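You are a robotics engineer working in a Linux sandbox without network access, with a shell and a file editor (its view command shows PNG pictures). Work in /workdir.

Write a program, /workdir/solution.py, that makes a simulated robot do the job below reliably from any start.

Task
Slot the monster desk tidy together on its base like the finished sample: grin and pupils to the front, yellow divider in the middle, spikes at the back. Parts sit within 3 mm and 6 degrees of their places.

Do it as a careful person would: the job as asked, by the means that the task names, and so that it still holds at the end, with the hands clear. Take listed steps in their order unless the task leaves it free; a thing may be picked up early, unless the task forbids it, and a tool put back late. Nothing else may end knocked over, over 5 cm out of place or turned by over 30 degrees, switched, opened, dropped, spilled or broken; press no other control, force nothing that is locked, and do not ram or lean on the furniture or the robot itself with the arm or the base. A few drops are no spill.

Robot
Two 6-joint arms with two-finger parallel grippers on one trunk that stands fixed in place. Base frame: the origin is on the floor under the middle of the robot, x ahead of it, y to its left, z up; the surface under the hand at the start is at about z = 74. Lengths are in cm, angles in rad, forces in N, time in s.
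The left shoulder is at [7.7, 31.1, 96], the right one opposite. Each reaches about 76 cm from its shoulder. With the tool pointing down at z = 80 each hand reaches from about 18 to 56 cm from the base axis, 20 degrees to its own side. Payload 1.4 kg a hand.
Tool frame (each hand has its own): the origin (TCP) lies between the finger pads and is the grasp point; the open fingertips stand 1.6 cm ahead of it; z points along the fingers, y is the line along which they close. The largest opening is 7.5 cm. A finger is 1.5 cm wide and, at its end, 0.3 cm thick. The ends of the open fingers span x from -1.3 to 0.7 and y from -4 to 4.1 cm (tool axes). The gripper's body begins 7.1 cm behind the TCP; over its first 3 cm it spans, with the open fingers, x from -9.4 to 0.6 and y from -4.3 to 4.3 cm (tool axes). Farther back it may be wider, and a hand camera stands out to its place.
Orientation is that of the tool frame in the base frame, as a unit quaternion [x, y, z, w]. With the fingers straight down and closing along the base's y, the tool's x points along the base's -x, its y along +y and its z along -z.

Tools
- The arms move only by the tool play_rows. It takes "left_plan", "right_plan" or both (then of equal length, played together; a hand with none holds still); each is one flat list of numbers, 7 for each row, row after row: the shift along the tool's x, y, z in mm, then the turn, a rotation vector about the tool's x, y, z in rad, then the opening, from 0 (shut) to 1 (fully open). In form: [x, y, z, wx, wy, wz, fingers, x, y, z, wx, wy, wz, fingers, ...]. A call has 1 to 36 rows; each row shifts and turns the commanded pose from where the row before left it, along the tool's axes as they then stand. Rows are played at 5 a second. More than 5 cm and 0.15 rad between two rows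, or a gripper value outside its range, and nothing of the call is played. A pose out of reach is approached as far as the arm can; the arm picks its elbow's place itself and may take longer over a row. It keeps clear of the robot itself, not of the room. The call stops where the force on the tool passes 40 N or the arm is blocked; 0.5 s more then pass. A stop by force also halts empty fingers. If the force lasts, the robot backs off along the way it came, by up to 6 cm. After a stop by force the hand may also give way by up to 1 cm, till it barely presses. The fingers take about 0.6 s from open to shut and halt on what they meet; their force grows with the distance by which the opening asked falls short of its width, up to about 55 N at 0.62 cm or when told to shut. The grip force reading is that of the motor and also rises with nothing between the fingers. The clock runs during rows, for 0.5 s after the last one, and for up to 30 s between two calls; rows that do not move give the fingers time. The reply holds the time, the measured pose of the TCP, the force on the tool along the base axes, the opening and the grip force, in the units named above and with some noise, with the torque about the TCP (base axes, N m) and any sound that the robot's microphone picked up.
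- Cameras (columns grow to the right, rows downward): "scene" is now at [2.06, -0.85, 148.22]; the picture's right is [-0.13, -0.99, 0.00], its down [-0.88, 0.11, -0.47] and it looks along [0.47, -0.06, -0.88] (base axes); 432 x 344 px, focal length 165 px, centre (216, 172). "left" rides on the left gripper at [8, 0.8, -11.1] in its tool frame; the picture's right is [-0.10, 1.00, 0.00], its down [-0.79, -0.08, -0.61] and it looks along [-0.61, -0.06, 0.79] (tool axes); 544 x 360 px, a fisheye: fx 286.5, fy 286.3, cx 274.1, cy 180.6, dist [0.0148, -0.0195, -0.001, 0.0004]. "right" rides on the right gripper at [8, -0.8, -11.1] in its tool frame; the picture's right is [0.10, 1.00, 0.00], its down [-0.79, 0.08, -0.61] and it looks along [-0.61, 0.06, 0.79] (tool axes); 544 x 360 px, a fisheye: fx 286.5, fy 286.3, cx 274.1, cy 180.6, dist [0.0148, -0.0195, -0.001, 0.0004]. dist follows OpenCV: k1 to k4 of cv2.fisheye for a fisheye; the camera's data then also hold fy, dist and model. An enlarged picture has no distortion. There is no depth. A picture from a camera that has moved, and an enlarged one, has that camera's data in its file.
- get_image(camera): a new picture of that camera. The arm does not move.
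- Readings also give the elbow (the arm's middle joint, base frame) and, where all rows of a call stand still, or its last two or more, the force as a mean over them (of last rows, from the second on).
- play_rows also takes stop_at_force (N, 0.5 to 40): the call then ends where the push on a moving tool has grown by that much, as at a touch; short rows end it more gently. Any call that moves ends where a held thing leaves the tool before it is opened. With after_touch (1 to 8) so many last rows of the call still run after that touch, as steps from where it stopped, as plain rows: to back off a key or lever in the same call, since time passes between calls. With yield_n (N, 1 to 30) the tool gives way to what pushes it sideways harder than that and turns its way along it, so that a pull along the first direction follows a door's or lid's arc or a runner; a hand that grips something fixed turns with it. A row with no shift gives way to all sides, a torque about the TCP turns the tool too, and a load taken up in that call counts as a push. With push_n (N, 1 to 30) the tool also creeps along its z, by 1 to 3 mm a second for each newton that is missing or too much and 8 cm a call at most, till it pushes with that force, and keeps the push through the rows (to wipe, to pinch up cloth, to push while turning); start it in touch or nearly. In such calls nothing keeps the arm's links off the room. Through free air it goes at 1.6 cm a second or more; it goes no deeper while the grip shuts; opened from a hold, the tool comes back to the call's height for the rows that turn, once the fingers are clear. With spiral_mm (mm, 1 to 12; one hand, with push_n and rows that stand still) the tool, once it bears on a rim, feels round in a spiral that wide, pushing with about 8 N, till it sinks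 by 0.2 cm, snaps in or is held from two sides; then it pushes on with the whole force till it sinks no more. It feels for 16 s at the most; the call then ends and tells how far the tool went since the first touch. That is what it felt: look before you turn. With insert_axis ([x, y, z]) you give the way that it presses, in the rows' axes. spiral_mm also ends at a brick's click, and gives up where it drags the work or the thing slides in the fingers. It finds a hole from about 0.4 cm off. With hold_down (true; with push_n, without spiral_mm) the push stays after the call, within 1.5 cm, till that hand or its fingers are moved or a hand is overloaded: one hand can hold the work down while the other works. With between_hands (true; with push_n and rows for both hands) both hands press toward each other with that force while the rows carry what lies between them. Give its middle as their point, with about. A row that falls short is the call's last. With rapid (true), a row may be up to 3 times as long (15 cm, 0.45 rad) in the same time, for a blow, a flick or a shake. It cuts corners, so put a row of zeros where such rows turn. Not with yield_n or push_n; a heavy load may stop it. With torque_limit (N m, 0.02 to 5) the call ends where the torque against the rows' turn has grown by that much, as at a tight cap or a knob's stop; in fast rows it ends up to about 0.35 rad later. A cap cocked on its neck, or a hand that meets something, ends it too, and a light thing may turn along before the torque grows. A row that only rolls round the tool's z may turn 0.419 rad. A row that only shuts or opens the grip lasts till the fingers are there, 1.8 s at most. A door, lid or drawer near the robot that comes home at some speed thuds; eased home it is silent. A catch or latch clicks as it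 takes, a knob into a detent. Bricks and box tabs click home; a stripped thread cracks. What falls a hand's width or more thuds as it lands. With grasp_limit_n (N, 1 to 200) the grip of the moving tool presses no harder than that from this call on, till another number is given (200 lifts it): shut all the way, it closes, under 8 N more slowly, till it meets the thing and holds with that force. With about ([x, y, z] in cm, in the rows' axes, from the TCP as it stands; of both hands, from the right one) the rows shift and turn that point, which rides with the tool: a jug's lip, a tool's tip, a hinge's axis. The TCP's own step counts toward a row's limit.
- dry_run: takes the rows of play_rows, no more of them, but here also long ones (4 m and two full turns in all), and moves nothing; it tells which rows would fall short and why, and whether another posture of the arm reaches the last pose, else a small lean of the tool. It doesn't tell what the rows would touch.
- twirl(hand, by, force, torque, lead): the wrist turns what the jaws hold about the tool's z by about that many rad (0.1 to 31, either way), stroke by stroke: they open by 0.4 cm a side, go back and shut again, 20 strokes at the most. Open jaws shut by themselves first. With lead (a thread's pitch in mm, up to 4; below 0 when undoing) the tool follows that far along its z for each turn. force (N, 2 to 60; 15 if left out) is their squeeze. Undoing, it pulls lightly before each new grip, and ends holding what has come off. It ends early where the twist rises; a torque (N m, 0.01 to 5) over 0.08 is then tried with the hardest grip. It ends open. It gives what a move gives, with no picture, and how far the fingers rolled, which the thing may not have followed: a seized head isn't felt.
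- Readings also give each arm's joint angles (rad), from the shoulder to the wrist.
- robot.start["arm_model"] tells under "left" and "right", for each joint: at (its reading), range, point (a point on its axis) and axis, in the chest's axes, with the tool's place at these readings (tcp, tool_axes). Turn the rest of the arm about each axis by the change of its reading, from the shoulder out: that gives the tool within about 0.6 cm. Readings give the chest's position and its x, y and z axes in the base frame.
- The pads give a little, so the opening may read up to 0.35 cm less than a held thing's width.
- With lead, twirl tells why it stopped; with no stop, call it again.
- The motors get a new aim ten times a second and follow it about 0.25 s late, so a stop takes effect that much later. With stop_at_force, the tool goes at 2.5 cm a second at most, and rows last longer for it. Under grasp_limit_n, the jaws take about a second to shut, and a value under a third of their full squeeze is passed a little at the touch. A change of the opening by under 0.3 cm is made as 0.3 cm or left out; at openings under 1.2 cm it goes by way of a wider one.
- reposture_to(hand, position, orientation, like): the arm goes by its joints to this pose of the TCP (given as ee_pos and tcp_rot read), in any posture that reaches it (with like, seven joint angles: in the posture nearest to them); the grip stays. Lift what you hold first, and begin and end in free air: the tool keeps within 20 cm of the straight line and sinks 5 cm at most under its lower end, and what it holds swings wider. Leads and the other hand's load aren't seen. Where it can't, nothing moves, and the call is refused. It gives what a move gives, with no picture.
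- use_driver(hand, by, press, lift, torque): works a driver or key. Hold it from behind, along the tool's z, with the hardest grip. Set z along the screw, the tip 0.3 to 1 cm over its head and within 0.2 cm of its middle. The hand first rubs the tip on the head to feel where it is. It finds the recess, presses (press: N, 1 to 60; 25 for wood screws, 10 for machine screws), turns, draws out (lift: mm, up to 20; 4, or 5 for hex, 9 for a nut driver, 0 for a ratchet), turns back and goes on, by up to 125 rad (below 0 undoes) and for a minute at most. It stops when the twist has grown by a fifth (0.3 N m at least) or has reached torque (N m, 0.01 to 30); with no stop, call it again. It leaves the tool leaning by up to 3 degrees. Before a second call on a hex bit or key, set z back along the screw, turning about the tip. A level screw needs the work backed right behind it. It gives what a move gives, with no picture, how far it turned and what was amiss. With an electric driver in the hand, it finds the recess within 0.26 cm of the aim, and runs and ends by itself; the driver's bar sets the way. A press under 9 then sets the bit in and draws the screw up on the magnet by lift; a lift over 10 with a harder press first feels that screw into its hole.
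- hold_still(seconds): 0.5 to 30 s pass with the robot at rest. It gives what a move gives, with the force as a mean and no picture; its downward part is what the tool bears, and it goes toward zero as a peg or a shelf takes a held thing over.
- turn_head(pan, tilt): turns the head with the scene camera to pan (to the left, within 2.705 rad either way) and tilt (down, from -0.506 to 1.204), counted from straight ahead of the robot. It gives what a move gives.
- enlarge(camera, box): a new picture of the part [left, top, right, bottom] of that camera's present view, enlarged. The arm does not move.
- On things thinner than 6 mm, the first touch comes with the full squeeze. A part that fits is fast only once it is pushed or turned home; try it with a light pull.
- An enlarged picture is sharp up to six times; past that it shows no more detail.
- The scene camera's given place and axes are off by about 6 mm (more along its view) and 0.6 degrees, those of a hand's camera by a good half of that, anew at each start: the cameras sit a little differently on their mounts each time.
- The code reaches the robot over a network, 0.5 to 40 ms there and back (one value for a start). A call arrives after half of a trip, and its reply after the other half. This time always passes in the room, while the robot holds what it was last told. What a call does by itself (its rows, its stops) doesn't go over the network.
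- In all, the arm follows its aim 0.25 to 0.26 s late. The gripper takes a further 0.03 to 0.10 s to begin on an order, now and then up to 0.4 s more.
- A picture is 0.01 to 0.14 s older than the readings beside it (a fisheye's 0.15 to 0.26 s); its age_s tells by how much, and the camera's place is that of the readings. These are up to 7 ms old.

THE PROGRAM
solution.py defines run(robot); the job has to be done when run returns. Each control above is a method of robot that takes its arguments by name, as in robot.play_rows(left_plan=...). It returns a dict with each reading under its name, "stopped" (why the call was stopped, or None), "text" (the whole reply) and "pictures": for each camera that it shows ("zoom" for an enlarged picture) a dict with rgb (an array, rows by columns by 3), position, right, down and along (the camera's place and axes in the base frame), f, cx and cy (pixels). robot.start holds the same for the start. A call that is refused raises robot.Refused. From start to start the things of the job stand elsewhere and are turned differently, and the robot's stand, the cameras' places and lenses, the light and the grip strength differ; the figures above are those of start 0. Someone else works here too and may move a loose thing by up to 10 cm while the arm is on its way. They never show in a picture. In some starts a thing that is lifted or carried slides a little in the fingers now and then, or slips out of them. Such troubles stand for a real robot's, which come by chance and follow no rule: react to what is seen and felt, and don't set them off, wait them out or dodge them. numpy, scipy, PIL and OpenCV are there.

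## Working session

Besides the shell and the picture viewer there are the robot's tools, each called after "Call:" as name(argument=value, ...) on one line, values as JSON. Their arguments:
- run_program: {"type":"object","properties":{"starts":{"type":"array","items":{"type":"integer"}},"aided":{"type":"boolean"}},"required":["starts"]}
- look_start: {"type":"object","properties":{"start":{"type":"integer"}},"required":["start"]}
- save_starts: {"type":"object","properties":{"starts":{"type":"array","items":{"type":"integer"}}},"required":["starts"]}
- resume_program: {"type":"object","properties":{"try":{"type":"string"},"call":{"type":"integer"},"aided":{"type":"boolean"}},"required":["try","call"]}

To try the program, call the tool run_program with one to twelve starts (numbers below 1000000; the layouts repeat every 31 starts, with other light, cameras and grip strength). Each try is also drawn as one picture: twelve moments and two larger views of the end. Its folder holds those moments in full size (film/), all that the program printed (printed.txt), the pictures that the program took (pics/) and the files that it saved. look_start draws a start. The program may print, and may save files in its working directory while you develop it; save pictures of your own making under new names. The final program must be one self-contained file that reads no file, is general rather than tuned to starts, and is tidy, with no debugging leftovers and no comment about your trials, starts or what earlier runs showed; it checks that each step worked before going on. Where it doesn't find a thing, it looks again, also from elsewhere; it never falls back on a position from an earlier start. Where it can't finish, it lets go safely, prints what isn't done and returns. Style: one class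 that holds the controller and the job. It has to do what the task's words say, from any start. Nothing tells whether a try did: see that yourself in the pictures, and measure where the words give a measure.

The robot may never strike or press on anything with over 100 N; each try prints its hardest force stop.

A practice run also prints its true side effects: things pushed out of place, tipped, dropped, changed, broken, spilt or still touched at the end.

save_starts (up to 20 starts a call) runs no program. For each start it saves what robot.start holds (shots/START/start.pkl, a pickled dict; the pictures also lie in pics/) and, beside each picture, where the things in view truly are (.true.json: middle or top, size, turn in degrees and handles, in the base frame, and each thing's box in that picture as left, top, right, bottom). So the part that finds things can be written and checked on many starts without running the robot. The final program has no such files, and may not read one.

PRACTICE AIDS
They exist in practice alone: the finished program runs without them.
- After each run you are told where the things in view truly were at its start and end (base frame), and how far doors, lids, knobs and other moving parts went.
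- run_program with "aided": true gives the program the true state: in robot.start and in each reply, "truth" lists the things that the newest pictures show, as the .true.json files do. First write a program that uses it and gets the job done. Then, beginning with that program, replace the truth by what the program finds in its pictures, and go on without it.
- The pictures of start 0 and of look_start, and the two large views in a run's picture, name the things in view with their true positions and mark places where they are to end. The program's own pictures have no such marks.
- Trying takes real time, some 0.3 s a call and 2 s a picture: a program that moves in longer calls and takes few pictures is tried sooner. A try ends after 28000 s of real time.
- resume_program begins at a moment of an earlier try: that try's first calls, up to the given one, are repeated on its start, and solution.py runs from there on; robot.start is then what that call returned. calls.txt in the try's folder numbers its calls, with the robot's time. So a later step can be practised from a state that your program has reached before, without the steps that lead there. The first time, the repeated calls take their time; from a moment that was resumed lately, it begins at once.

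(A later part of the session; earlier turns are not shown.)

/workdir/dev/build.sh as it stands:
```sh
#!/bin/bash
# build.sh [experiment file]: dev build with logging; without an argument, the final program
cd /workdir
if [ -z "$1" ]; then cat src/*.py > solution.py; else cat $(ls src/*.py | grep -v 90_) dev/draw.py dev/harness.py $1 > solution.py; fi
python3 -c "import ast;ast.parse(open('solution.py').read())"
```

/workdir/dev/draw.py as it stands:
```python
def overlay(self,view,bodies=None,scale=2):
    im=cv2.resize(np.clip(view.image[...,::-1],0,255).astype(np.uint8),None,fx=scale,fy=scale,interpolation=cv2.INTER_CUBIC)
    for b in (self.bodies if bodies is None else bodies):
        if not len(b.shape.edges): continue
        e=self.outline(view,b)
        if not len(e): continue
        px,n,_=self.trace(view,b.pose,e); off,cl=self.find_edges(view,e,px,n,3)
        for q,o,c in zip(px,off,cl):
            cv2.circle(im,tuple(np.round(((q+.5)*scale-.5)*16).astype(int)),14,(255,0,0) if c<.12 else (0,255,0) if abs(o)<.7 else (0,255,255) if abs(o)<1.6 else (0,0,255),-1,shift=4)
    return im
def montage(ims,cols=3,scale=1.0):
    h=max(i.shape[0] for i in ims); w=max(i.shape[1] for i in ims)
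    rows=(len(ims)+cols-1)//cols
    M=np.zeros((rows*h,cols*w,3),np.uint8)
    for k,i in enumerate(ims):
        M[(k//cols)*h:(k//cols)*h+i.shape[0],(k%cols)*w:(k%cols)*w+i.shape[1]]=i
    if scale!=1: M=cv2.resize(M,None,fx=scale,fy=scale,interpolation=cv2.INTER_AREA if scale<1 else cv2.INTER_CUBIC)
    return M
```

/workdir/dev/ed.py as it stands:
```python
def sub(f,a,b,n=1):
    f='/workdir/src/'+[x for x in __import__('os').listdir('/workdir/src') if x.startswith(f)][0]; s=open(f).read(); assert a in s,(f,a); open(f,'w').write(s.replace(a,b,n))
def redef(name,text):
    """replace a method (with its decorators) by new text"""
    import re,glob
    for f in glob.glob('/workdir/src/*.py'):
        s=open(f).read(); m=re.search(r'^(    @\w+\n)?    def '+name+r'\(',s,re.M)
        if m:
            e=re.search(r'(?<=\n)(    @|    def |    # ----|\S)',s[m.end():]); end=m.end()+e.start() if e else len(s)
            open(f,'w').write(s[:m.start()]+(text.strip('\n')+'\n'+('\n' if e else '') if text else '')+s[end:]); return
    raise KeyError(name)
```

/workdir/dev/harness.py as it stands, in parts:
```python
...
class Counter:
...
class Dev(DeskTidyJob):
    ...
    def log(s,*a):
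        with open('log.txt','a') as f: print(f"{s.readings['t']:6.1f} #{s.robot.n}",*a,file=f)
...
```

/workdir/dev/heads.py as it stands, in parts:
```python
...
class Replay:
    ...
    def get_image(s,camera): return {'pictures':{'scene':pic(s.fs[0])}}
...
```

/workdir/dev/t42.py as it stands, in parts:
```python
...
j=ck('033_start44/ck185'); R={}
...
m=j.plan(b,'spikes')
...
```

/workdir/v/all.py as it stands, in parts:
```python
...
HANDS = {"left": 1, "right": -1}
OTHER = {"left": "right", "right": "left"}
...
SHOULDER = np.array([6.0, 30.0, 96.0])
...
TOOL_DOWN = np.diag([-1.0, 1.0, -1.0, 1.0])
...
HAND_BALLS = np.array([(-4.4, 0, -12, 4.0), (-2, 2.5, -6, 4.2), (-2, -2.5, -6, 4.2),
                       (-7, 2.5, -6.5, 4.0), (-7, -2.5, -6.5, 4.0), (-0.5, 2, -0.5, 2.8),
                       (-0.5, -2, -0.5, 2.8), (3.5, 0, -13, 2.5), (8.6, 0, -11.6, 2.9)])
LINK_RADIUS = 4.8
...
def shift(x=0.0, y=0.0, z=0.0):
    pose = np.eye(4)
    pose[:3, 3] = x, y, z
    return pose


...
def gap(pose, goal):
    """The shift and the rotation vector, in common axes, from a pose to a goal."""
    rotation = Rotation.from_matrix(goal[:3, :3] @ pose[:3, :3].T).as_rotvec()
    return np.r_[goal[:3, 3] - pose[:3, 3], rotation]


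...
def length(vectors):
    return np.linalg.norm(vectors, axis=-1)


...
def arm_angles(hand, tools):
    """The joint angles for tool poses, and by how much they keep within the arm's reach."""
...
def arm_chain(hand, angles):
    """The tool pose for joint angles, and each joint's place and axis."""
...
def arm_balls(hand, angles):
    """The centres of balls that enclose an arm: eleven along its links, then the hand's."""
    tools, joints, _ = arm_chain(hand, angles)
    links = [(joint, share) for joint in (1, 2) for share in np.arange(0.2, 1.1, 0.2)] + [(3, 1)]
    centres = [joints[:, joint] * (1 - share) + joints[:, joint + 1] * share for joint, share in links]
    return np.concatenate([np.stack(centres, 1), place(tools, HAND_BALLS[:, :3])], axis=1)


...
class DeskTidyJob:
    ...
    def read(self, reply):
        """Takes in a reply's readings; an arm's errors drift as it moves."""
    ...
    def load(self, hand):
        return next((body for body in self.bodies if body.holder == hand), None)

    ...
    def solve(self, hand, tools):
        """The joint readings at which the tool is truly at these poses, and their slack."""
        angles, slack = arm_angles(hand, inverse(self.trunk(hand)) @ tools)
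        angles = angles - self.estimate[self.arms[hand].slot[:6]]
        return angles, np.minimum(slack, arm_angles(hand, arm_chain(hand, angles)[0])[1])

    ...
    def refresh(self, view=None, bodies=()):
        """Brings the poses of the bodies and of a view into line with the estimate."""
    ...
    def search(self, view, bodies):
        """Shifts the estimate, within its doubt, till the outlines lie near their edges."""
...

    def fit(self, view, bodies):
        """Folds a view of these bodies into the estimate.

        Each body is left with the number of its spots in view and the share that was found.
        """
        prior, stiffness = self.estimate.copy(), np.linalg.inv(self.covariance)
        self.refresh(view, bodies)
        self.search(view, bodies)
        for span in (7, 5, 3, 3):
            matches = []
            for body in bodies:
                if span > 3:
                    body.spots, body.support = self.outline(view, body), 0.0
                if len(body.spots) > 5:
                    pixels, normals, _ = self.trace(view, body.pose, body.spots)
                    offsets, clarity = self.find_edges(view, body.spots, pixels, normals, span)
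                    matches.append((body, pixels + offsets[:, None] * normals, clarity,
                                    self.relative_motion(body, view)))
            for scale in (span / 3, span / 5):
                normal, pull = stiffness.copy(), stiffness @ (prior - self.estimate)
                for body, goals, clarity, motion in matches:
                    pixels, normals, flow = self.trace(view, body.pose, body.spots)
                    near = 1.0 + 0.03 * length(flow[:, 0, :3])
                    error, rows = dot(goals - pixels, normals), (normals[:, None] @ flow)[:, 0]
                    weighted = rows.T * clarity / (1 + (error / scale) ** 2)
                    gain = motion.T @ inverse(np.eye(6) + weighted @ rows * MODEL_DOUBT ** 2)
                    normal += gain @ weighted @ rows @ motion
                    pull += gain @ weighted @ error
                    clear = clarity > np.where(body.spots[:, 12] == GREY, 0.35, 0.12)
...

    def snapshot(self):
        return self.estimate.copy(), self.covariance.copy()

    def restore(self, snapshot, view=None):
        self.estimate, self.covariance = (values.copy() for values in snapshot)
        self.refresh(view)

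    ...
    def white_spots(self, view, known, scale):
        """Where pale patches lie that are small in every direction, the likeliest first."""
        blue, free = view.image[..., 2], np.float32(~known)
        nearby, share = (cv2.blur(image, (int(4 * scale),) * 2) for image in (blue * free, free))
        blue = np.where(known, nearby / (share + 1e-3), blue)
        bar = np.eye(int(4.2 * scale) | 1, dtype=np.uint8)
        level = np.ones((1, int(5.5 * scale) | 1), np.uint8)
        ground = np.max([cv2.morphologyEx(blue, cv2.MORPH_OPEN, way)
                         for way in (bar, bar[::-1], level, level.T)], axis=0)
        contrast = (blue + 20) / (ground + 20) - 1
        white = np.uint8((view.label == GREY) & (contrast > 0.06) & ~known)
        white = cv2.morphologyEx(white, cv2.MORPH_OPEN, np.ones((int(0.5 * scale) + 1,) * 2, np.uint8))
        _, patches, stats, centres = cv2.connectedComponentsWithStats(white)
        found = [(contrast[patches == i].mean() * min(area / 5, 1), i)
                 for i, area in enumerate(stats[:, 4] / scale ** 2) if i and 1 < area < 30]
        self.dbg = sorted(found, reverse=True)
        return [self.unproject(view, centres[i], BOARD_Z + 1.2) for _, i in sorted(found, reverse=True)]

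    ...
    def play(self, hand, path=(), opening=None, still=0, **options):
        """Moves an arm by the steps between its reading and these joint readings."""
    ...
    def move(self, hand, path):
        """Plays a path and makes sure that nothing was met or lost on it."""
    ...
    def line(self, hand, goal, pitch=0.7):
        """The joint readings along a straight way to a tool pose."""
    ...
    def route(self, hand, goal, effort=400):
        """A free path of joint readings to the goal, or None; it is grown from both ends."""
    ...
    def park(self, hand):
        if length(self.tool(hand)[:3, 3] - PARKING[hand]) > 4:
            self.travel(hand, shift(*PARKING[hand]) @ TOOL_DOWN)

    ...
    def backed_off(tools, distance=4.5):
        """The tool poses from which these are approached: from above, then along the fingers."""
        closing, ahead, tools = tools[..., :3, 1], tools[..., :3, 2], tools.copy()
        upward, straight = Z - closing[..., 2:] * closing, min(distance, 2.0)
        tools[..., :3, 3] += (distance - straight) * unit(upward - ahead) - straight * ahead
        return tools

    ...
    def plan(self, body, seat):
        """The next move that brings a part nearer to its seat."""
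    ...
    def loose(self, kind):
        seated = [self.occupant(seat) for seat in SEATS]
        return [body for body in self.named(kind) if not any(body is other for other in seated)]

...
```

View /workdir/v/m.png

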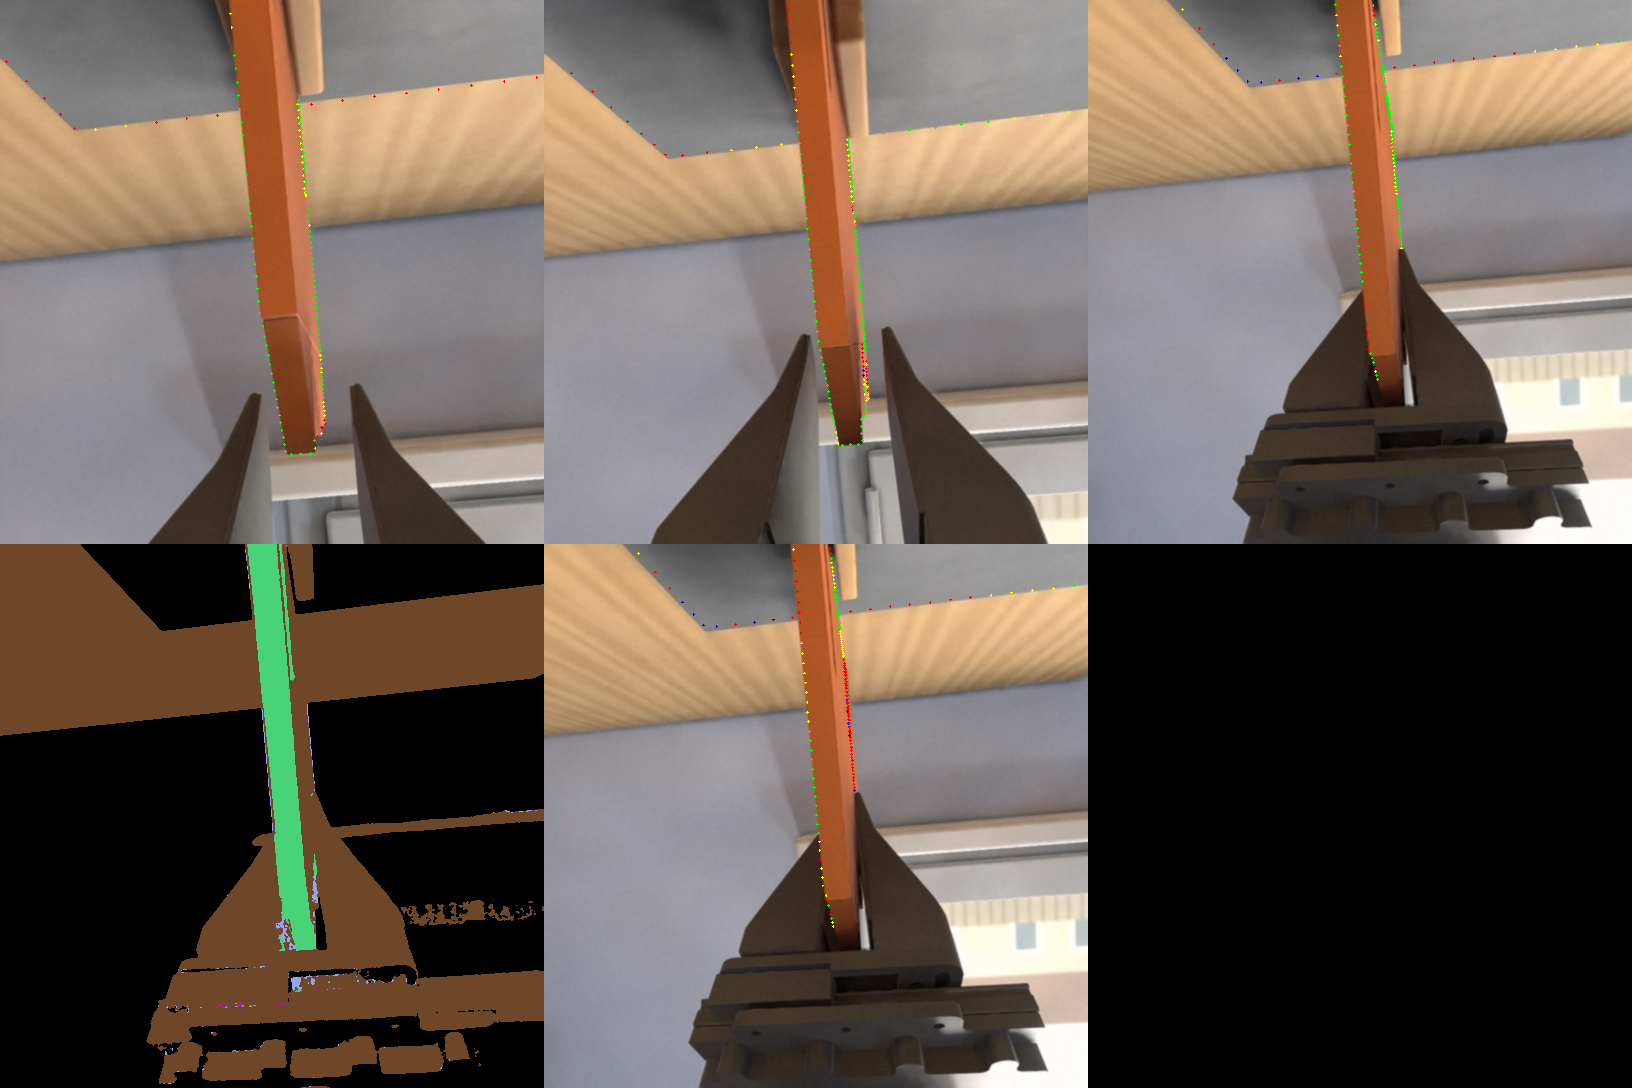

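```bash
cd /workdir; python3 - <<'E'
exec(open('dev/ed.py').read())
sub('40','''        self.dbg = sorted(found, reverse=True)
''','')
sub('30','''    def fit(self, view, bodies):
        """Folds a view of these bodies into the estimate.

        Each body is left with the number of its spots in view and the share that was found.
        """
        prior, stiffness = self.estimate.copy(), np.linalg.inv(self.covariance)
        self.refresh(view, bodies)
        self.search(view, bodies)
        for span''','''    def refine(self, view, bodies, prior):
        """Draws the outlines onto the edges next to them, against the pull of the prior."""
        stiffness = np.linalg.inv(self.covariance)
        for span''')
sub('30','''    def snapshot(self):''','''    def fit(self, view, bodies):
        """Folds a view of these bodies into the estimate, after a search if that does better.

        Each body is left with its spots in view and its support, the share that was found.
        """
        before, results = self.snapshot(), []
        for searching in (False, True):
            self.restore(before, view, bodies)
            if searching:
                self.search(view, bodies)
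            self.refine(view, bodies, before[0])
            merit = sum(min(len(body.spots), 60) * (body.support - 0.35) for body in bodies)
            results.append((merit, self.snapshot(), [(body.spots, body.support) for body in bodies]))
            if min([body.support for body in bodies if len(body.spots) > 20], default=0) > 0.8:
                break
        _, after, findings = max(results, key=lambda result: result[0])
        self.restore(after, view, bodies)
        for body, finding in zip(bodies, findings):
            body.spots, body.support = finding

    def snapshot(self):''')
sub('30','''    def restore(self, snapshot, view=None):
        self.estimate, self.covariance = (values.copy() for values in snapshot)
        self.refresh(view)''','''    def restore(self, snapshot, view, bodies=()):
        self.estimate, self.covariance = (values.copy() for values in snapshot)
        self.refresh(view, bodies)''')
E
cat >> dev/t42.py <<'E'
hsv=cv2.cvtColor(v.image,cv2.COLOR_RGB2HSV)
for y in (60,160,230): print(y,[(int(hsv[y,x,0]),round(float(hsv[y,x,1]),2)) for x in range(270,325,5)])
E
python3 dev/t42.py
cat > dev/x10.py <<'E'
RESUME='/workdir/runs/033_start12/ck412.pkl'
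def rows_for(j,hand,start,path):
    pose,rows=start,[]
    for goal in arm_chain(hand,np.reshape(path,(-1,6)))[0]:
        step,pose=gap(np.eye(4),inverse(pose)@goal),goal; rows.append([*10*step[:3],*step[3:],1.0])
    return np.ravel(rows).tolist()
def experiment(j):
    eye=j.loose('eye')[0]; m=j.plan(eye,'right eye'); j.park(OTHER[m.hand]); h=m.hand
    goal=j.backed_off(eye.pose@m.grasp.pose); path=j.route(h,j.solve(h,goal)[0]); path=path[::-1][::len(path)//30+1][::-1]
    r=j.robot.dry_run(**{h+'_plan':rows_for(j,h,j.arms[h].reading,path)})
    j.log({k:v for k,v in r.items() if k!='pictures'})
    j.log(arm_chain(h,path)[0][:,:3,3]); j.log(arm_chain(h,path[-1])[1])
    for k in range(0,len(path)):
        j.play(h,path[k:k+1],still=1)
        if k>len(path)-12: j.log(k,gap(j.arms[h].reading,arm_chain(h,path[k])[0]),j.readings['text'][:150].split('\nleft_ee')[0])
    j.log(j.readings['text']); j.log(arm_chain(h,j.arms[h].angles)[1],j.arms[h].angles,path[-1])
    j.robot.get_image(camera='scene')
E
dev/build.sh dev/x10.py
```

```text
0.9689922480620154
0.8807947019867549
in hand before [-1.5   0.03  1.06  0.08 -0.84  0.23]
0.958904109589041 [-0.43  0.07  1.04  0.05  0.08  0.11]
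60 [(21, 0.78), (21, 0.78), (20, 0.76), (19, 0.78), (19, 0.63), (3, 0.03), (74, 0.0), (208, 0.01), (211, 0.01), (107, 0.0), (274, 0.01)]
160 [(21, 0.79), (21, 0.78), (20, 0.78), (21, 0.78), (20, 0.67), (20, 0.64), (20, 0.63), (19, 0.55), (235, 0.07), (239, 0.07), (227, 0.09)]
230 [(20, 0.69), (20, 0.77), (20, 0.76), (21, 0.77), (20, 0.76), (20, 0.73), (19, 0.62), (19, 0.62), (18, 0.57), (342, 0.06), (341, 0.03)]
```

Call:
resume_program(try="033_start12", call=412, aided=true)

```text
start 12: the program ran to its end; ended at 587 s after 24 calls; force stops 0; side effects: none; picture: runs/034_start12/film.png
truly, at the start (base frame, cm): side panel middle [39.5, 9.5, 79.2], turned -90.0 degrees; side panel middle [39.5, 24.0, 79.2], turned -90.0 degrees; spiked panel middle [52.0, 25.0, 80.9], turned -90.0 degrees; divider panel middle [55.5, 9.5, 78.9], turned -90.0 degrees; face panel middle [41.0, -25.5, 79.5], turned -90.0 degrees; wooden eye middle [29.0, -40.1, 76.4], turned -5.0 degrees; wooden eye middle [25.0, -20.6, 74.8], turned 75.0 degrees; desk tidy base middle [45.5, -8.0, 75.6], turned -90.0 degrees; desk tidy project board middle [44.5, -8.0, 75.4], turned -90.0 degrees; finished desk tidy middle [53.3, -40.5, 81.6], turned -90.0 degrees
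truly, at the end (base frame, cm): side panel middle [45.6, -13.1, 79.9], turned -180.0 degrees; side panel middle [45.5, -3.2, 79.9], turned 0.0 degrees; spiked panel middle [49.6, -8.1, 82.3], turned -90.0 degrees; divider panel middle [45.6, -8.1, 80.3], turned -90.0 degrees; face panel middle [41.6, -8.2, 80.9], turned -90.0 degrees; wooden eye middle [41.6, -5.6, 85.8], turned -89.0 degrees; wooden eye middle [25.0, -20.6, 74.8], turned 75.0 degrees; desk tidy base middle [45.6, -8.1, 75.6], turned -90.0 degrees; desk tidy project board middle [44.5, -8.0, 75.4], turned -90.0 degrees; finished desk tidy middle [53.3, -40.5, 81.6], turned -90.0 degrees
```

```bash
cd /workdir; cut -c1-900 runs/034_start12/log.txt | grep -v "^ *\[" | head -50; tail -8 runs/034_start12/log.txt | cut -c1-200; ls runs/034_start12/film | tail -3
```

```text
 555.9 #412 plan eye None [ 26.1 -20.9  74.9] 2.51 left [ 0.    0.92 -0.38  0.   -1.25  1.82] w 3.4 lean 0 insert cpu 0.1
 562.7 #414 {'stopped': None, 'text': "left hand would fall short: row 20, 21 (row 20: the arm would meet the robot's body; short by 3.1 cm and 0.122 rad; no clear posture reaches the last pose from here)", 'left hand would fall short': "row 20, 21 (row 20: the arm would meet the robot's body; short by 3.1 cm and 0.122 rad; no clear posture reaches the last pose from here)", 'truth': [{'name': 'side panel', 'centre': [45.6, -13.1, 79.9], 'size': [11.2, 0.6, 8.7], 'yaw': -180.0, 'tilt': 0, 'foot_top_z': [75.6, 84.3]}, {'name': 'side panel', 'centre': [45.5, -3.2, 79.9], 'size': [11.2, 0.6, 8.7], 'yaw': 0.0, 'tilt': 1, 'foot_top_z': [75.6, 84.3]}, {'name': 'spiked panel', 'centre': [49.6, -8.1, 82.3], 'size': [13.2, 0.6, 12.0], 'yaw': -90.0, 'tilt': 0, 'foot_top_z': [76.3, 88.3]}, {'name': 'divider panel', 'centre':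 [45.6, -8.1, 80.3], 'size': [13.2, 0.6, 8.0], 'yaw': -90.0, 'tilt': 0, 'fo
 562.7 #414 [[ 42.92   8.58  89.2 ]
 562.7 #414 [[  6.    30.    96.  ]
 575.9 #425 10 [ 0.01  0.02  0.11 -0.01 -0.   -0.  ] t: 575.9
 577.5 #426 11 [ 0.09  0.01  0.04  0.   -0.    0.01] t: 577.5
 579.0 #427 12 [-0.07 -0.06 -0.08  0.   -0.01 -0.01] t: 579.0
 580.6 #428 13 [0.06 0.11 0.02 0.   0.   0.  ] t: 580.6
 581.9 #429 14 [-0.1  -0.02  0.09  0.   -0.    0.  ] t: 581.9
 582.9 #430 15 [ 0.09 -0.07  0.14 -0.01  0.   -0.  ] t: 582.9
 583.8 #431 16 [-0.23 -0.05 -0.04 -0.    0.01 -0.  ] t: 583.8
 585.0 #432 17 [-0.01  0.05 -0.55  0.01  0.01  0.01] t: 585.0
 585.9 #433 18 [ 0.25  0.02  0.48 -0.   -0.01 -0.  ] t: 585.9
 586.6 #434 19 [-2.93 -0.11 -2.3   0.07 -0.05 -0.13] t: 586.6
 587.4 #435 20 [-4.91  0.13 -4.03  0.12 -0.07 -0.21] t: 587.4
 587.4 #435 t: 587.4
left_ee_pos: [26.76, -22.05, 84.85]
left_tcp_rot: [0.982, 0.009, 0.171, 0.082]
left_wrist_force: [1.1, -0.1, -0.9]
left_wrist_torque: [0.0, 0.01, 0.03]
left_grip_width: 2.39
left_gripper_force: 0.0
left_joint angles: [1.353, 1.0, 0.0, 0.979, 0.923, 1.871, -1.806]
left_elbow: [11.2, 6.29, 110.2]
left hand out of reach, approached as far as the arm can: row 1 (row 1: the arm would meet the robot's body; short by 3.2 cm and 0.122 rad)
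right_ee_pos: [19.43, -46.86, 100.35]
right_tcp_rot: [-0.012, 0.999, -0.024, 0.021]
right_wrist_force: [0.6, -0.1, -0.6]
right_wrist_torque: [-0.03, 0.01, -0.01]
right_grip_width: 4.51
right_gripper_force: 0.1
right_joint angles: [-0.75, -0.159, 0.0, 1.873, 1.365, 1.576, -0.775]
right_elbow: [4.41, -28.5, 122.1]
left joints allow a turn about the tool's z of: [0.175, -0.873]
chest position: [-0.0, 0.0, 96.0]
chest axes: [[1.0, 0.0, 0.0], [0.0, 1.0, 0.0], [0.0, 0.0, 1.0]]
head pan, tilt: [-0.002, 1.051]
 587.4 #435 [[  6.    30.    96.  ]
 587.4 #436 real 281 cpu 2
head pan, tilt: [-0.002, 1.051]
 587.4 #435 [[  6.    30.    96.  ]
 [  6.43  28.05  96.  ]
 [ 11.25   6.36 110.26]
 [ 16.63 -17.91 105.99]
 [ 17.01 -19.63  98.81]
 [ 17.01 -19.63  98.81]] [ 1.35  1.    0.98  0.92  1.87 -1.81] [ 1.46  1.01  1.15  0.81  1.94 -1.94]
 587.4 #436 real 281 cpu 2
09_415s.png
10_514s.png
11_587s.png
```

```bash
cd /workdir; cat > dev/x11.py <<'E'
import re
def experiment(j):
    j.pics=False; out=[]; rng=np.random.default_rng(1)
    for h in HANDS: j.park(h)
    for h in HANDS:
        j.move(OTHER[h],j.line(OTHER[h],shift(15,-55*HANDS[h],104)@TOOL_DOWN,3)); j.move(h,j.line(h,shift(32,25*HANDS[h],104)@TOOL_DOWN,3))
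        n=0
        while n<160:
            T=np.eye(4); T[:3,:3]=Rotation.random(random_state=rng.integers(1e9)).as_matrix(); T[:3,3]=rng.uniform((8,-40,78),(35,40,108))
            q,sl=arm_angles(h,T)
            if sl<0.05 or T[2,2]>0.2: continue
            path=np.linspace(j.arms[h].angles,q,37)[1:]
            if arm_angles(h,arm_chain(h,path)[0])[1].min()<0.02: continue
            b=arm_balls(h,path[-1:])[0]
            if np.min(length(b[5:,:2]-np.c_[np.zeros(len(b)-5),np.clip(b[5:,1],-25,25)]))>14: continue
            pose,rows=j.arms[h].reading,[]
            for goal in arm_chain(h,path)[0]:
                step,pose=gap(np.eye(4),inverse(pose)@goal),goal; rows.append([*10*step[:3],*step[3:],1.0])
            try: r=j.robot.dry_run(**{h+'_plan':np.ravel(rows).tolist()})
            except j.robot.Refused as e: j.log(e); n+=1; continue
            n+=1; out.append((h,path,r['text'],j.arms[OTHER[h]].angles))
    pickle.dump(out,open('dry.pkl','wb'))
E
dev/build.sh dev/x11.py
```

```text
(no output)
```

Call:
run_program(starts=[0], aided=true)

```text
start 0: the program ran to its end; ended at 7 s after 3 calls; force stops 0; side effects: none; picture: runs/035_start0/film.png
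truly, at the start (base frame, cm): side panel middle [39.5, 14.5, 79.2], turned -90.0 degrees; side panel middle [39.5, 29.0, 79.2], turned -90.0 degrees; spiked panel middle [52.0, 30.0, 80.9], turned -90.0 degrees; divider panel middle [55.5, 14.5, 78.9], turned -90.0 degrees; face panel middle [41.0, -20.5, 79.5], turned -90.0 degrees; wooden eye middle [31.0, -39.4, 76.4], turned -152.0 degrees; wooden eye middle [46.9, -17.8, 76.4], turned 0.0 degrees; finished desk tidy middle [53.3, -35.5, 81.6], turned -90.0 degrees; red jumper middle [48.3, -69.9, 76.7], its own corners (two of the hem, then the upper outer ends) [[49.2, -60.6, 74.5], [53.5, -81.1, 74.2], [47.2, -72.0, 74.1], [46.0, -70.7, 74.1]], the middle of its top edge [55.5, -72.4, 74.2], 15% lying open
truly, at the end (base frame, cm): side panel middle [39.5, 14.5, 79.2], turned -90.0 degrees; side panel middle [39.5, 29.0, 79.2], turned -90.0 degrees; spiked panel middle [52.0, 30.0, 80.9], turned -90.0 degrees; divider panel middle [55.5, 14.5, 78.9], turned -90.0 degrees; face panel middle [41.0, -20.5, 79.5], turned -90.0 degrees; wooden eye middle [31.0, -39.4, 76.4], turned -152.0 degrees; wooden eye middle [46.9, -17.8, 76.4], turned 0.0 degrees
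EXC ~^^^^^^^^^^^^^^^^^^^^^^^^^^^^^^^^^^^^^^^^^
  File "solution.py", line 1136, in line
    raise Trouble(f"the {hand} hand cannot reach its goal")
<run_path>.Trouble: the left hand cannot reach its goal
```

```bash
cd /workdir; sed -i 's/shift(15,-55\*HANDS\[h\],104)/shift(15,-52*HANDS[h],97)/; s/shift(32,25\*HANDS\[h\],104)/shift(30,25*HANDS[h],96)/' dev/x11.py; dev/build.sh dev/x11.py
```

```text
(no output)
```

Call:
run_program(starts=[0], aided=true)

```text
start 0: the program ran to its end; ended at 25 s after 326 calls; force stops 0; side effects: none; picture: runs/036_start0/film.png
truly, at the start (base frame, cm): side panel middle [39.5, 14.5, 79.2], turned -90.0 degrees; side panel middle [39.5, 29.0, 79.2], turned -90.0 degrees; spiked panel middle [52.0, 30.0, 80.9], turned -90.0 degrees; divider panel middle [55.5, 14.5, 78.9], turned -90.0 degrees; face panel middle [41.0, -20.5, 79.5], turned -90.0 degrees; wooden eye middle [31.0, -39.4, 76.4], turned -152.0 degrees; wooden eye middle [46.9, -17.8, 76.4], turned 0.0 degrees; finished desk tidy middle [53.3, -35.5, 81.6], turned -90.0 degrees; red jumper middle [48.3, -69.9, 76.7], its own corners (two of the hem, then the upper outer ends) [[49.2, -60.6, 74.5], [53.5, -81.1, 74.2], [47.2, -72.0, 74.1], [46.0, -70.7, 74.1]], the middle of its top edge [55.5, -72.4, 74.2], 15% lying open
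truly, at the end (base frame, cm): side panel middle [39.5, 14.5, 79.2], turned -90.0 degrees; side panel middle [39.5, 29.0, 79.2], turned -90.0 degrees; spiked panel middle [52.0, 30.0, 80.9], turned -90.0 degrees; divider panel middle [55.5, 14.5, 78.9], turned -90.0 degrees; face panel middle [41.0, -20.5, 79.5], turned -90.0 degrees; wooden eye middle [31.0, -39.4, 76.4], turned -152.0 degrees; wooden eye middle [46.9, -17.8, 76.4], turned 0.0 degrees; finished desk tidy middle [53.3, -35.5, 81.6], turned -90.0 degrees; desk tidy base middle [45.5, -3.0, 75.6], turned -90.0 degrees; desk tidy project board middle [44.5, -3.0, 75.4], turned -90.0 degrees
```

```bash
cd /workdir; cat > dev/t43.py <<'E'
exec(open('/workdir/dev/load.py').read())
import re,collections
D=pickle.load(open('/workdir/runs/036_start0/dry.pkl','rb')); C=collections.Counter(); B=[]; F=[]
for h,path,text,oq in D:
    m=re.search(r'\(row (\d+): ([^;)]*)(?:; short by ([\d.]+) cm)?',text); C[m.group(2) if m else text[:50]]+=1
    k=int(m.group(1))-1 if m else 36
    F+=[(h,q) for q in path[:k]]
    if m and 'body' in m.group(2): B.append((h,path[k],path[k-1],m.group(3)))
print(C)
names=['u1','u2','u3','u4','el','f1','f2','f3','f4','w1','w2','cyl','b1','b2','b3','b4','t1','t2','br','cam']
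R=np.r_[np.full(11,LINK_RADIUS),HAND_BALLS[:,3]]
def feats(h,q):
    b=arm_balls(h,q[None])[0]; post=length(b[:,:2])-R; bar=length(b-np.c_[np.zeros(20),np.clip(b[:,1],-30,30),np.full(20,93.)])-R; bar[:3]=99
    return b,post,bar
if __name__=='__main__':
  for h,q,q0,sh in B[::3]:
    b,post,bar=feats(h,q); i,k=post.argmin(),bar.argmin()
    print(h[0],sh,'post',names[i],f'{post[i]:.1f}',b[i].round(0),'bar',names[k],f'{bar[k]:.1f}',b[k].round(0))
E
python3 dev/t43.py
```

```text
Counter({'every row is in reach': 167, "the arm would meet the robot's body": 143, 'the arm would meet the other arm': 10})
l 0.5 post u1 28.8 [  9.  32. 101.] bar b1 16.6 [20. 35. 88.]
l 0.7 post cam 25.1 [14. 24. 89.] bar b1 11.1 [14. 36. 92.]
l 0.5 post f2 10.8 [ 15.   4. 103.] bar f4 11.9 [17. -0. 95.]
l 0.5 post el 25.5 [  5.  30. 122.] bar cam 15.1 [17. 24. 86.]
l 1.0 post u1 28.0 [  7.  32. 101.] bar cam 15.4 [ 15.  36. 101.]
l 0.8 post u1 27.1 [ 10.  30. 101.] bar cam 14.0 [17. 26. 95.]
l 0.3 post cam 11.1 [ 8. 11. 95.] bar cam 5.7 [ 8. 11. 95.]
l 0.5 post u1 28.2 [  7.  32. 101.] bar t1 12.0 [10. 41. 89.]
l 1.9 post f1 11.8 [ 16.   5. 106.] bar f3 13.6 [18.  0. 98.]
l 0.5 post f3 14.9 [ 17.  10. 111.] bar b2 14.1 [18. 16. 91.]
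l 0.3 post cam 6.3 [ 8. -5. 99.] bar cam 7.4 [ 8. -5. 99.]
l 0.8 post t2 25.5 [18. 22. 85.] bar t2 17.2 [18. 22. 85.]
l 0.5 post b2 19.3 [21. 11. 91.] bar cam 16.0 [ 18.  19. 100.]
l 0.4 post t2 16.5 [18.  7. 90.] bar t1 15.4 [18. 10. 88.]
l 1.1 post cam 7.4 [10. -4. 92.] bar cam 6.7 [10. -4. 92.]
l 0.4 post cam 23.8 [ 20.  18. 100.] bar b1 14.7 [19. 26. 91.]
l 0.9 post t2 12.7 [12.  9. 94.] bar cam 4.7 [ 7. 23. 92.]
l 0.1 post el 22.5 [ -2.  27. 120.] bar b3 12.6 [16. 30. 96.]
l 0.6 post cam 15.0 [13. 13. 95.] bar cam 9.9 [13. 13. 95.]
l 0.5 post cam 3.6 [ 6. -3. 90.] bar cam 3.3 [ 6. -3. 90.]
l 0.2 post w1 -2.5 [  2.   2. 102.] bar w2 0.3 [ 3.  7. 97.]
l 0.7 post u1 26.9 [  9.  31. 101.] bar t1 13.3 [13. 39. 92.]
l 0.7 post f1 9.2 [ 13.   6. 113.] bar cam 14.8 [ 17. -22.  87.]
l 0.1 post u1 27.9 [  7.  32. 101.] bar b1 10.8 [12. 38. 96.]
l 1.0 post cam 15.0 [12. 13. 99.] bar cam 10.4 [12. 13. 99.]
r 0.9 post u1 29.3 [  8. -33. 101.] bar t2 11.4 [ 11. -38.  89.]
r 0.6 post b1 19.7 [ 20. -14.  88.] bar cam 13.1 [ 15. -20.  98.]
r 0.8 post f3 7.8 [ 13.  -1. 105.] bar w2 8.8 [13.  3. 91.]
r 1.3 post f1 7.9 [ 12.  -4. 109.] bar cam 8.5 [11. 29. 89.]
r 0.5 post w1 6.0 [ 11.  -1. 104.] bar w2 6.7 [11. -0. 97.]
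r 0.7 post u1 28.7 [ 11. -32. 100.] bar t1 14.8 [ 16. -35.  86.]
r 0.7 post f3 15.0 [ 17.  -9. 111.] bar b3 15.5 [19. -7. 87.]
r 0.3 post w1 10.9 [ 11. -11. 104.] bar w2 6.8 [ 11. -12.  97.]
r 1.1 post b3 13.0 [17.  1. 91.] bar b3 13.0 [17.  1. 91.]
r 0.3 post f3 6.2 [ 11.  -1. 101.] bar w1 7.1 [12.  5. 92.]
r 1.4 post u4 16.1 [ 17. -13. 107.] bar cam 15.5 [18.  6. 90.]
r 0.6 post t1 6.3 [ 8.  3. 88.] bar b1 4.9 [ 9.  6. 94.]
r 0.7 post b3 8.4 [12. -2. 91.] bar b3 8.3 [12. -2. 91.]
r 0.5 post cam 16.2 [ 17.  -9. 100.] bar cam 15.4 [ 17.  -9. 100.]
r 0.5 post f1 22.9 [ 17. -22. 118.] bar b1 15.1 [ 19. -22.  91.]
r 1.5 post u1 29.9 [  9. -33. 101.] bar cam 19.4 [ 20. -40.  97.]
r 0.5 post el 26.3 [  7. -30. 122.] bar cam 9.4 [ 11. -36.  94.]
r 1.4 post f3 7.6 [ 12.  -2. 111.] bar b3 8.6 [13. 19. 93.]
r 0.4 post u1 27.9 [  9. -32. 101.] bar cam 12.9 [ 11. -38. 101.]
r 0.4 post w1 5.8 [  9.  -5. 109.] bar b1 4.3 [  8. -15.  93.]
r 0.1 post u1 27.9 [  8. -32. 101.] bar cam 7.8 [  9. -36.  90.]
r 0.4 post w1 0.1 [  4.  -2. 106.] bar b1 2.8 [  7. -14.  92.]
r 0.5 post f4 4.2 [  9.  -2. 106.] bar w2 4.9 [ 9. -4. 98.]
```

```bash
cd /workdir; cat > dev/t44.py <<'E'
exec(open('/workdir/dev/t43.py').read().split("if __name__")[0])
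def terms(h,q):
    b=arm_balls(h,q[None])[0]
    post=length(b[:,:2])-R
    own=length(b[9:,None]-b[None,:4])-R[9:,None]
    sh=length(b[9:]-SHOULDER*(1,HANDS[h],1))-R[9:]
    bar=(length(b-np.c_[np.zeros(20),np.clip(b[:,1],-30,30),np.full(20,93.)])-R)[4:]
    i,k=np.unravel_index(own.argmin(),own.shape)
    return post.min(),own.min(),sh.min(),bar.min(),names[post.argmin()],names[9+i]+'-'+names[k],names[9+sh.argmin()],names[4+bar.argmin()],b[post.argmin()]
TB=[terms(h,q) for h,q,_,_ in B]; TF=np.array([terms(h,q)[:4] for h,q in F]); A=np.array([t[:4] for t in TB])
print('free minima',TF.min(0),np.percentile(TF,1,axis=0))
for t in sorted(TB,key=lambda t:-t[0]):
    if t[1]>5.5 and t[0]>7: print(np.array(t[:4]).round(1),*t[4:8],t[8].round(0))
print('own when post is far',np.sort(A[(A[:,0]>12),1]).round(1))
E
python3 dev/t44.py
```

```text
Counter({'every row is in reach': 167, "the arm would meet the robot's body": 143, 'the arm would meet the other arm': 10})
free minima [-2.66  1.4   3.42 -1.67] [5.28 4.25 6.48 6.43]
[30.7 11.5 11.2 11.9] u1 cam-u1 cam cam [  9. -34. 100.]
[30.4 13.4 15.2 18.9] u1 cam-u2 b2 b2 [ 10. -34. 100.]
[29.9 10.  13.9 19.4] u1 cam-u1 cam cam [  9. -33. 101.]
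[29.8  6.4  6.4  9.1] u1 b1-u1 t1 b1 [  6.  34. 101.]
[29.1  8.1  7.4 12.2] u1 cam-u1 cam cam [  9. -33. 101.]
[28.8  6.1 10.2 16.6] u1 cam-u1 cam b1 [  9.  32. 101.]
[28.7 10.8 11.6 14.8] u1 b1-u1 t1 t1 [ 11. -32. 100.]
[28.   6.3  9.3 15.4] u1 cam-u1 cam cam [  7.  32. 101.]
[27.9  8.7  5.7  7.8] u1 br-u1 cam cam [  8. -32. 101.]
[27.9  5.8  6.1 10.8] u1 b1-u1 b1 b1 [  7.  32. 101.]
[27.5  8.  10.5 14.6] u1 cam-u1 b2 t2 [  9. -31. 101.]
[27.2  6.7  4.   7. ] t2 cam-u1 cam cam [19. 24. 91.]
[27.1  6.8  8.7 14. ] u1 cam-u1 cam cam [ 10.  30. 101.]
[26.9  6.   7.7 13.3] u1 cam-u1 cam t1 [  9.  31. 101.]
[26.3  6.9  5.1  9.4] el cam-u1 cam cam [  7. -30. 122.]
[25.8  8.6  6.1  8.1] el cam-u1 cam cam [  6.  30. 122.]
[25.8  6.4  5.3 11.1] el b1-u1 b1 b1 [  7. -30. 122.]
[25.5  9.8 12.7 15.1] el w1-u1 w1 cam [  5.  30. 122.]
[25.5 11.8 14.4 17.2] t2 cam-u1 cam t2 [18. 22. 85.]
[25.1  7.8  6.5 11.1] cam w2-u1 b1 b1 [14. 24. 89.]
[24.7 11.2 13.  15.7] b4 cam-u1 b2 t2 [22. 18. 90.]
[24.4  5.9  9.4 12. ] t2 cam-u1 t2 t2 [15. 23. 91.]
[23.8 11.3  9.9 14.7] cam w2-u1 b1 b1 [ 20.  18. 100.]
[23.1 10.6  7.4  8.6] f1 cam-u1 cam cam [ 16. -23. 116.]
[22.9  7.1 11.9 15.1] f1 cam-u2 t1 b1 [ 17. -22. 118.]
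[22.5  7.8  6.4 12.6] el b3-u1 b3 b3 [ -2.  27. 120.]
[21.8  8.  12.3 14.2] b1 cam-u1 cam cam [ 21. -15.  88.]
[21.6  9.2  7.5 11. ] b4 b2-u1 b2 b2 [15. 21. 96.]
[21.5 13.3 15.6 16.2] f3 w1-u2 w2 w2 [ 18.  19. 109.]
[20.   5.7  4.7  6.9] cam cam-u1 b2 cam [  7. -22. 100.]
[19.7  7.5 11.2 13.1] b1 cam-u1 cam cam [ 20. -14.  88.]
[19.3  8.9 13.3 16. ] b2 cam-u2 cam cam [21. 11. 91.]
[18.2 17.2 22.1 17.8] t2 cam-u3 b1 t1 [20.  7. 83.]
[17.8 11.2 16.5 17. ] t1 cam-u2 cam cam [19. -9. 83.]
[17.6  9.6 10.7 10.6] w2 w1-u1 w2 w2 [ 14. -17.  99.]
[17.   7.4 13.9 12.7] f2 cam-u2 cam cam [ 18.  13. 114.]
[16.8 11.4 10.7  5.2] cam w1-u1 cam cam [ 7. 18. 89.]
[16.7  8.1 12.1 12.9] b4 cam-u1 cam b2 [18. 10. 91.]
[16.6 14.6 19.  15.7] cam w1-u2 w1 cam [17.  9. 86.]
[16.5 10.  15.1 15.4] t2 cam-u2 cam t1 [18.  7. 90.]
[16.3  8.2 12.7 13.3] b2 cam-u2 cam b2 [17. 11. 92.]
[16.2 15.7 18.8 15.4] cam cam-u2 b2 cam [ 17.  -9. 100.]
[16.1 21.8 35.4 15.5] u4 cam-u4 cam cam [ 17. -13. 107.]
[16.  18.9 26.7 14.2] f1 w1-u3 w1 cam [ 18. -11. 111.]
[15.7 12.3 16.8 15.3] f2 cam-u2 b1 w2 [ 17. -11. 112.]
[15.5 20.6 29.5 16.7] t1 w1-u4 b1 t1 [18. -2. 86.]
[15.2  9.1 15.  15.4] f2 cam-u2 cam b1 [ 18. -10. 111.]
[15.   9.9 15.2 10.4] cam cam-u2 cam cam [12. 13. 99.]
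[15.  14.6 18.2 15.5] f3 cam-u2 cam b3 [ 17.  -9. 111.]
[15.  11.2 12.2  9.9] cam b1-u1 t1 cam [13. 13. 95.]
[14.9 22.  31.5 13.9] b4 w1-u4 b2 b4 [18. -6. 94.]
[14.9 11.1 15.3 14.1] f3 cam-u2 b2 b2 [ 17.  10. 111.]
[14.8 12.4 15.9 12.5] b4 w1-u1 w1 w1 [19. -1. 86.]
[14.  13.2 17.2 14.5] f3 cam-u2 cam b3 [ 16. -10. 112.]
[13.7 20.7 32.6 14.2] f2 w1-u4 w1 cam [ 17.  -8. 112.]
[13.5  8.8 15.9 11.1] b2 cam-u3 t1 b2 [15.  9. 91.]
[13.5 14.5 19.  12.1] w1 w1-u2 w1 w1 [16.  9. 98.]
[13.4 18.5 25.7 14.1] cam w1-u3 w1 b2 [16. -2. 87.]
[13.3 13.8 18.  11.2] w1 w1-u2 w1 w1 [16. -9. 97.]
[13.2 12.4 12.4 11.6] cam w2-u1 b3 b1 [ 13.   9. 101.]
[13.  19.  21.3 13. ] b3 w1-u3 cam b3 [17.  1. 91.]
[12.7  6.2  5.7  4.7] t2 w1-u1 cam cam [12.  9. 94.]
[12.6 10.8 13.8  9.5] w2 w1-u1 w1 w2 [ 14. -11.  98.]
[12.4 19.9 29.9 12. ] cam w1-u4 w1 cam [14.  5. 89.]
[12.4  9.  12.1 11.6] w1 cam-u1 cam w2 [ 16.  -6. 106.]
[12.3 22.4 38.4 15.2] f1 w1-u4 w1 cam [ 16.   7. 113.]
[12.2 22.4 32.7  8.3] f1 w1-u4 b3 cam [ 15.   8. 114.]
[12.1  8.4 13.7 12.5] f3 cam-u2 cam w2 [ 15.   7. 110.]
[11.8 20.8 33.2 13.6] f1 w1-u4 w1 f3 [ 16.   5. 106.]
[11.8 12.7 14.4 10.4] w2 b2-u1 b2 b4 [16.  5. 96.]
[11.7 13.4 13.8  3. ] cam cam-u1 cam cam [  6. -13.  94.]
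[11.2 21.6 35.9 13.1] el w1-u4 w1 f3 [ 15.   6. 108.]
[11.1 17.3 23.1 11.2] b4 w1-u3 w1 b4 [15. -2. 95.]
[11.1 13.  13.8  5.7] cam w2-u1 b1 cam [ 8. 11. 95.]
[11.1 22.7 30.  12.9] cam w1-u4 cam cam [14. -0. 86.]
[11.   9.9  9.8  1.9] w1 cam-u1 b2 cam [ 12. -11. 112.]
[10.9  6.7  9.   6.8] w1 cam-u1 cam w2 [ 11. -11. 104.]
[10.9 24.  43.6  8.5] el w1-u4 w1 cam [ 15.  -5. 105.]
[10.8 20.  30.2 11.9] f2 w1-u4 w1 f4 [ 15.   4. 103.]
[10.5 14.4 16.4 11.6] w1 cam-u1 cam b4 [ 14.   5. 108.]
[10.3 16.8 22.1 10.4] b3 w1-u2 cam b3 [14. -1. 94.]
[10.1 22.  37.3  8.6] f1 w1-u4 w1 b3 [ 14.  -5. 109.]
[10.  21.7 33.2 12.8] f2 w1-u4 cam cam [ 14.   5. 112.]
[ 9.8 21.8 31.4 14.2] f2 w1-u4 cam w2 [ 14.  -5. 113.]
[ 9.5 19.2 27.3 10.3] f3 w1-u3 w1 w1 [ 14.  -4. 102.]
[ 9.4 20.6 25.6  9.2] f4 w1-u4 cam cam [ 14.  -2. 113.]
[ 9.2 23.  40.4 14.8] f1 w1-u4 w1 cam [ 13.   6. 113.]
[ 9.2 22.9 40.3 11.6] el w1-u4 w1 f3 [ 13.   5. 107.]
[ 9.  15.2 21.7  9.2] t1 cam-u3 cam t1 [12. -2. 90.]
[ 9.  24.6 45.4 11.5] el w1-u4 w1 b4 [ 13.   4. 106.]
[ 8.9 13.2 30.2 13.3] f1 cam-u4 cam w2 [ 14.  -1. 108.]
[ 8.5 20.8 33.2 10.4] f2 w1-u4 w1 f4 [ 13.   2. 105.]
[ 8.4 12.8 16.8  8.3] b3 cam-u2 cam b3 [12. -2. 91.]
[ 8.3 20.7 32.7 10.7] f2 w1-u4 w1 w1 [ 13.   4. 108.]
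[ 8.3 15.9 16.   2.6] cam b2-u1 b2 cam [  5. -10.  90.]
[ 7.9 22.  37.1  8.5] f1 w1-u4 w1 cam [ 12.  -4. 109.]
[ 7.8 14.7 17.9  8.8] f3 cam-u1 cam w2 [ 13.  -1. 105.]
[ 7.6 21.1 34.1  8.6] f3 w1-u4 w1 b3 [ 12.  -2. 111.]
[ 7.4 20.8 31.4  6.7] cam cam-u4 cam cam [10. -4. 92.]
[ 7.3 21.1 32.7  6. ] cam w1-u4 cam cam [ 9. -6. 95.]
[ 7.2 15.4 18.8  5.3] cam cam-u2 cam cam [ 5.  9. 99.]
own when post is far [ 1.5  2.6  2.7  2.8  2.8  3.3  3.4  3.5  3.5  3.6  3.9  3.9  3.9  4.2  4.2  4.5  4.6  4.8  5.1  5.2  5.3  5.4  5.7  5.8  5.9  6.   6.1  6.2  6.3  6.4  6.4  6.7  6.8  6.9  7.1  7.4  7.5  7.8  7.8
  8.   8.   8.1  8.1  8.2  8.4  8.6  8.7  8.8  8.9  9.   9.1  9.2  9.6  9.8  9.9 10.  10.  10.6 10.8 10.8 11.1 11.2 11.2 11.2 11.3 11.4 11.5 11.8 12.3 12.4 12.4 13.2 13.3 13.4 13.8 14.5 14.6 14.6
 15.7 17.2 18.5 18.9 19.  19.9 20.6 20.7 21.8 22.  22.4 22.4]
```

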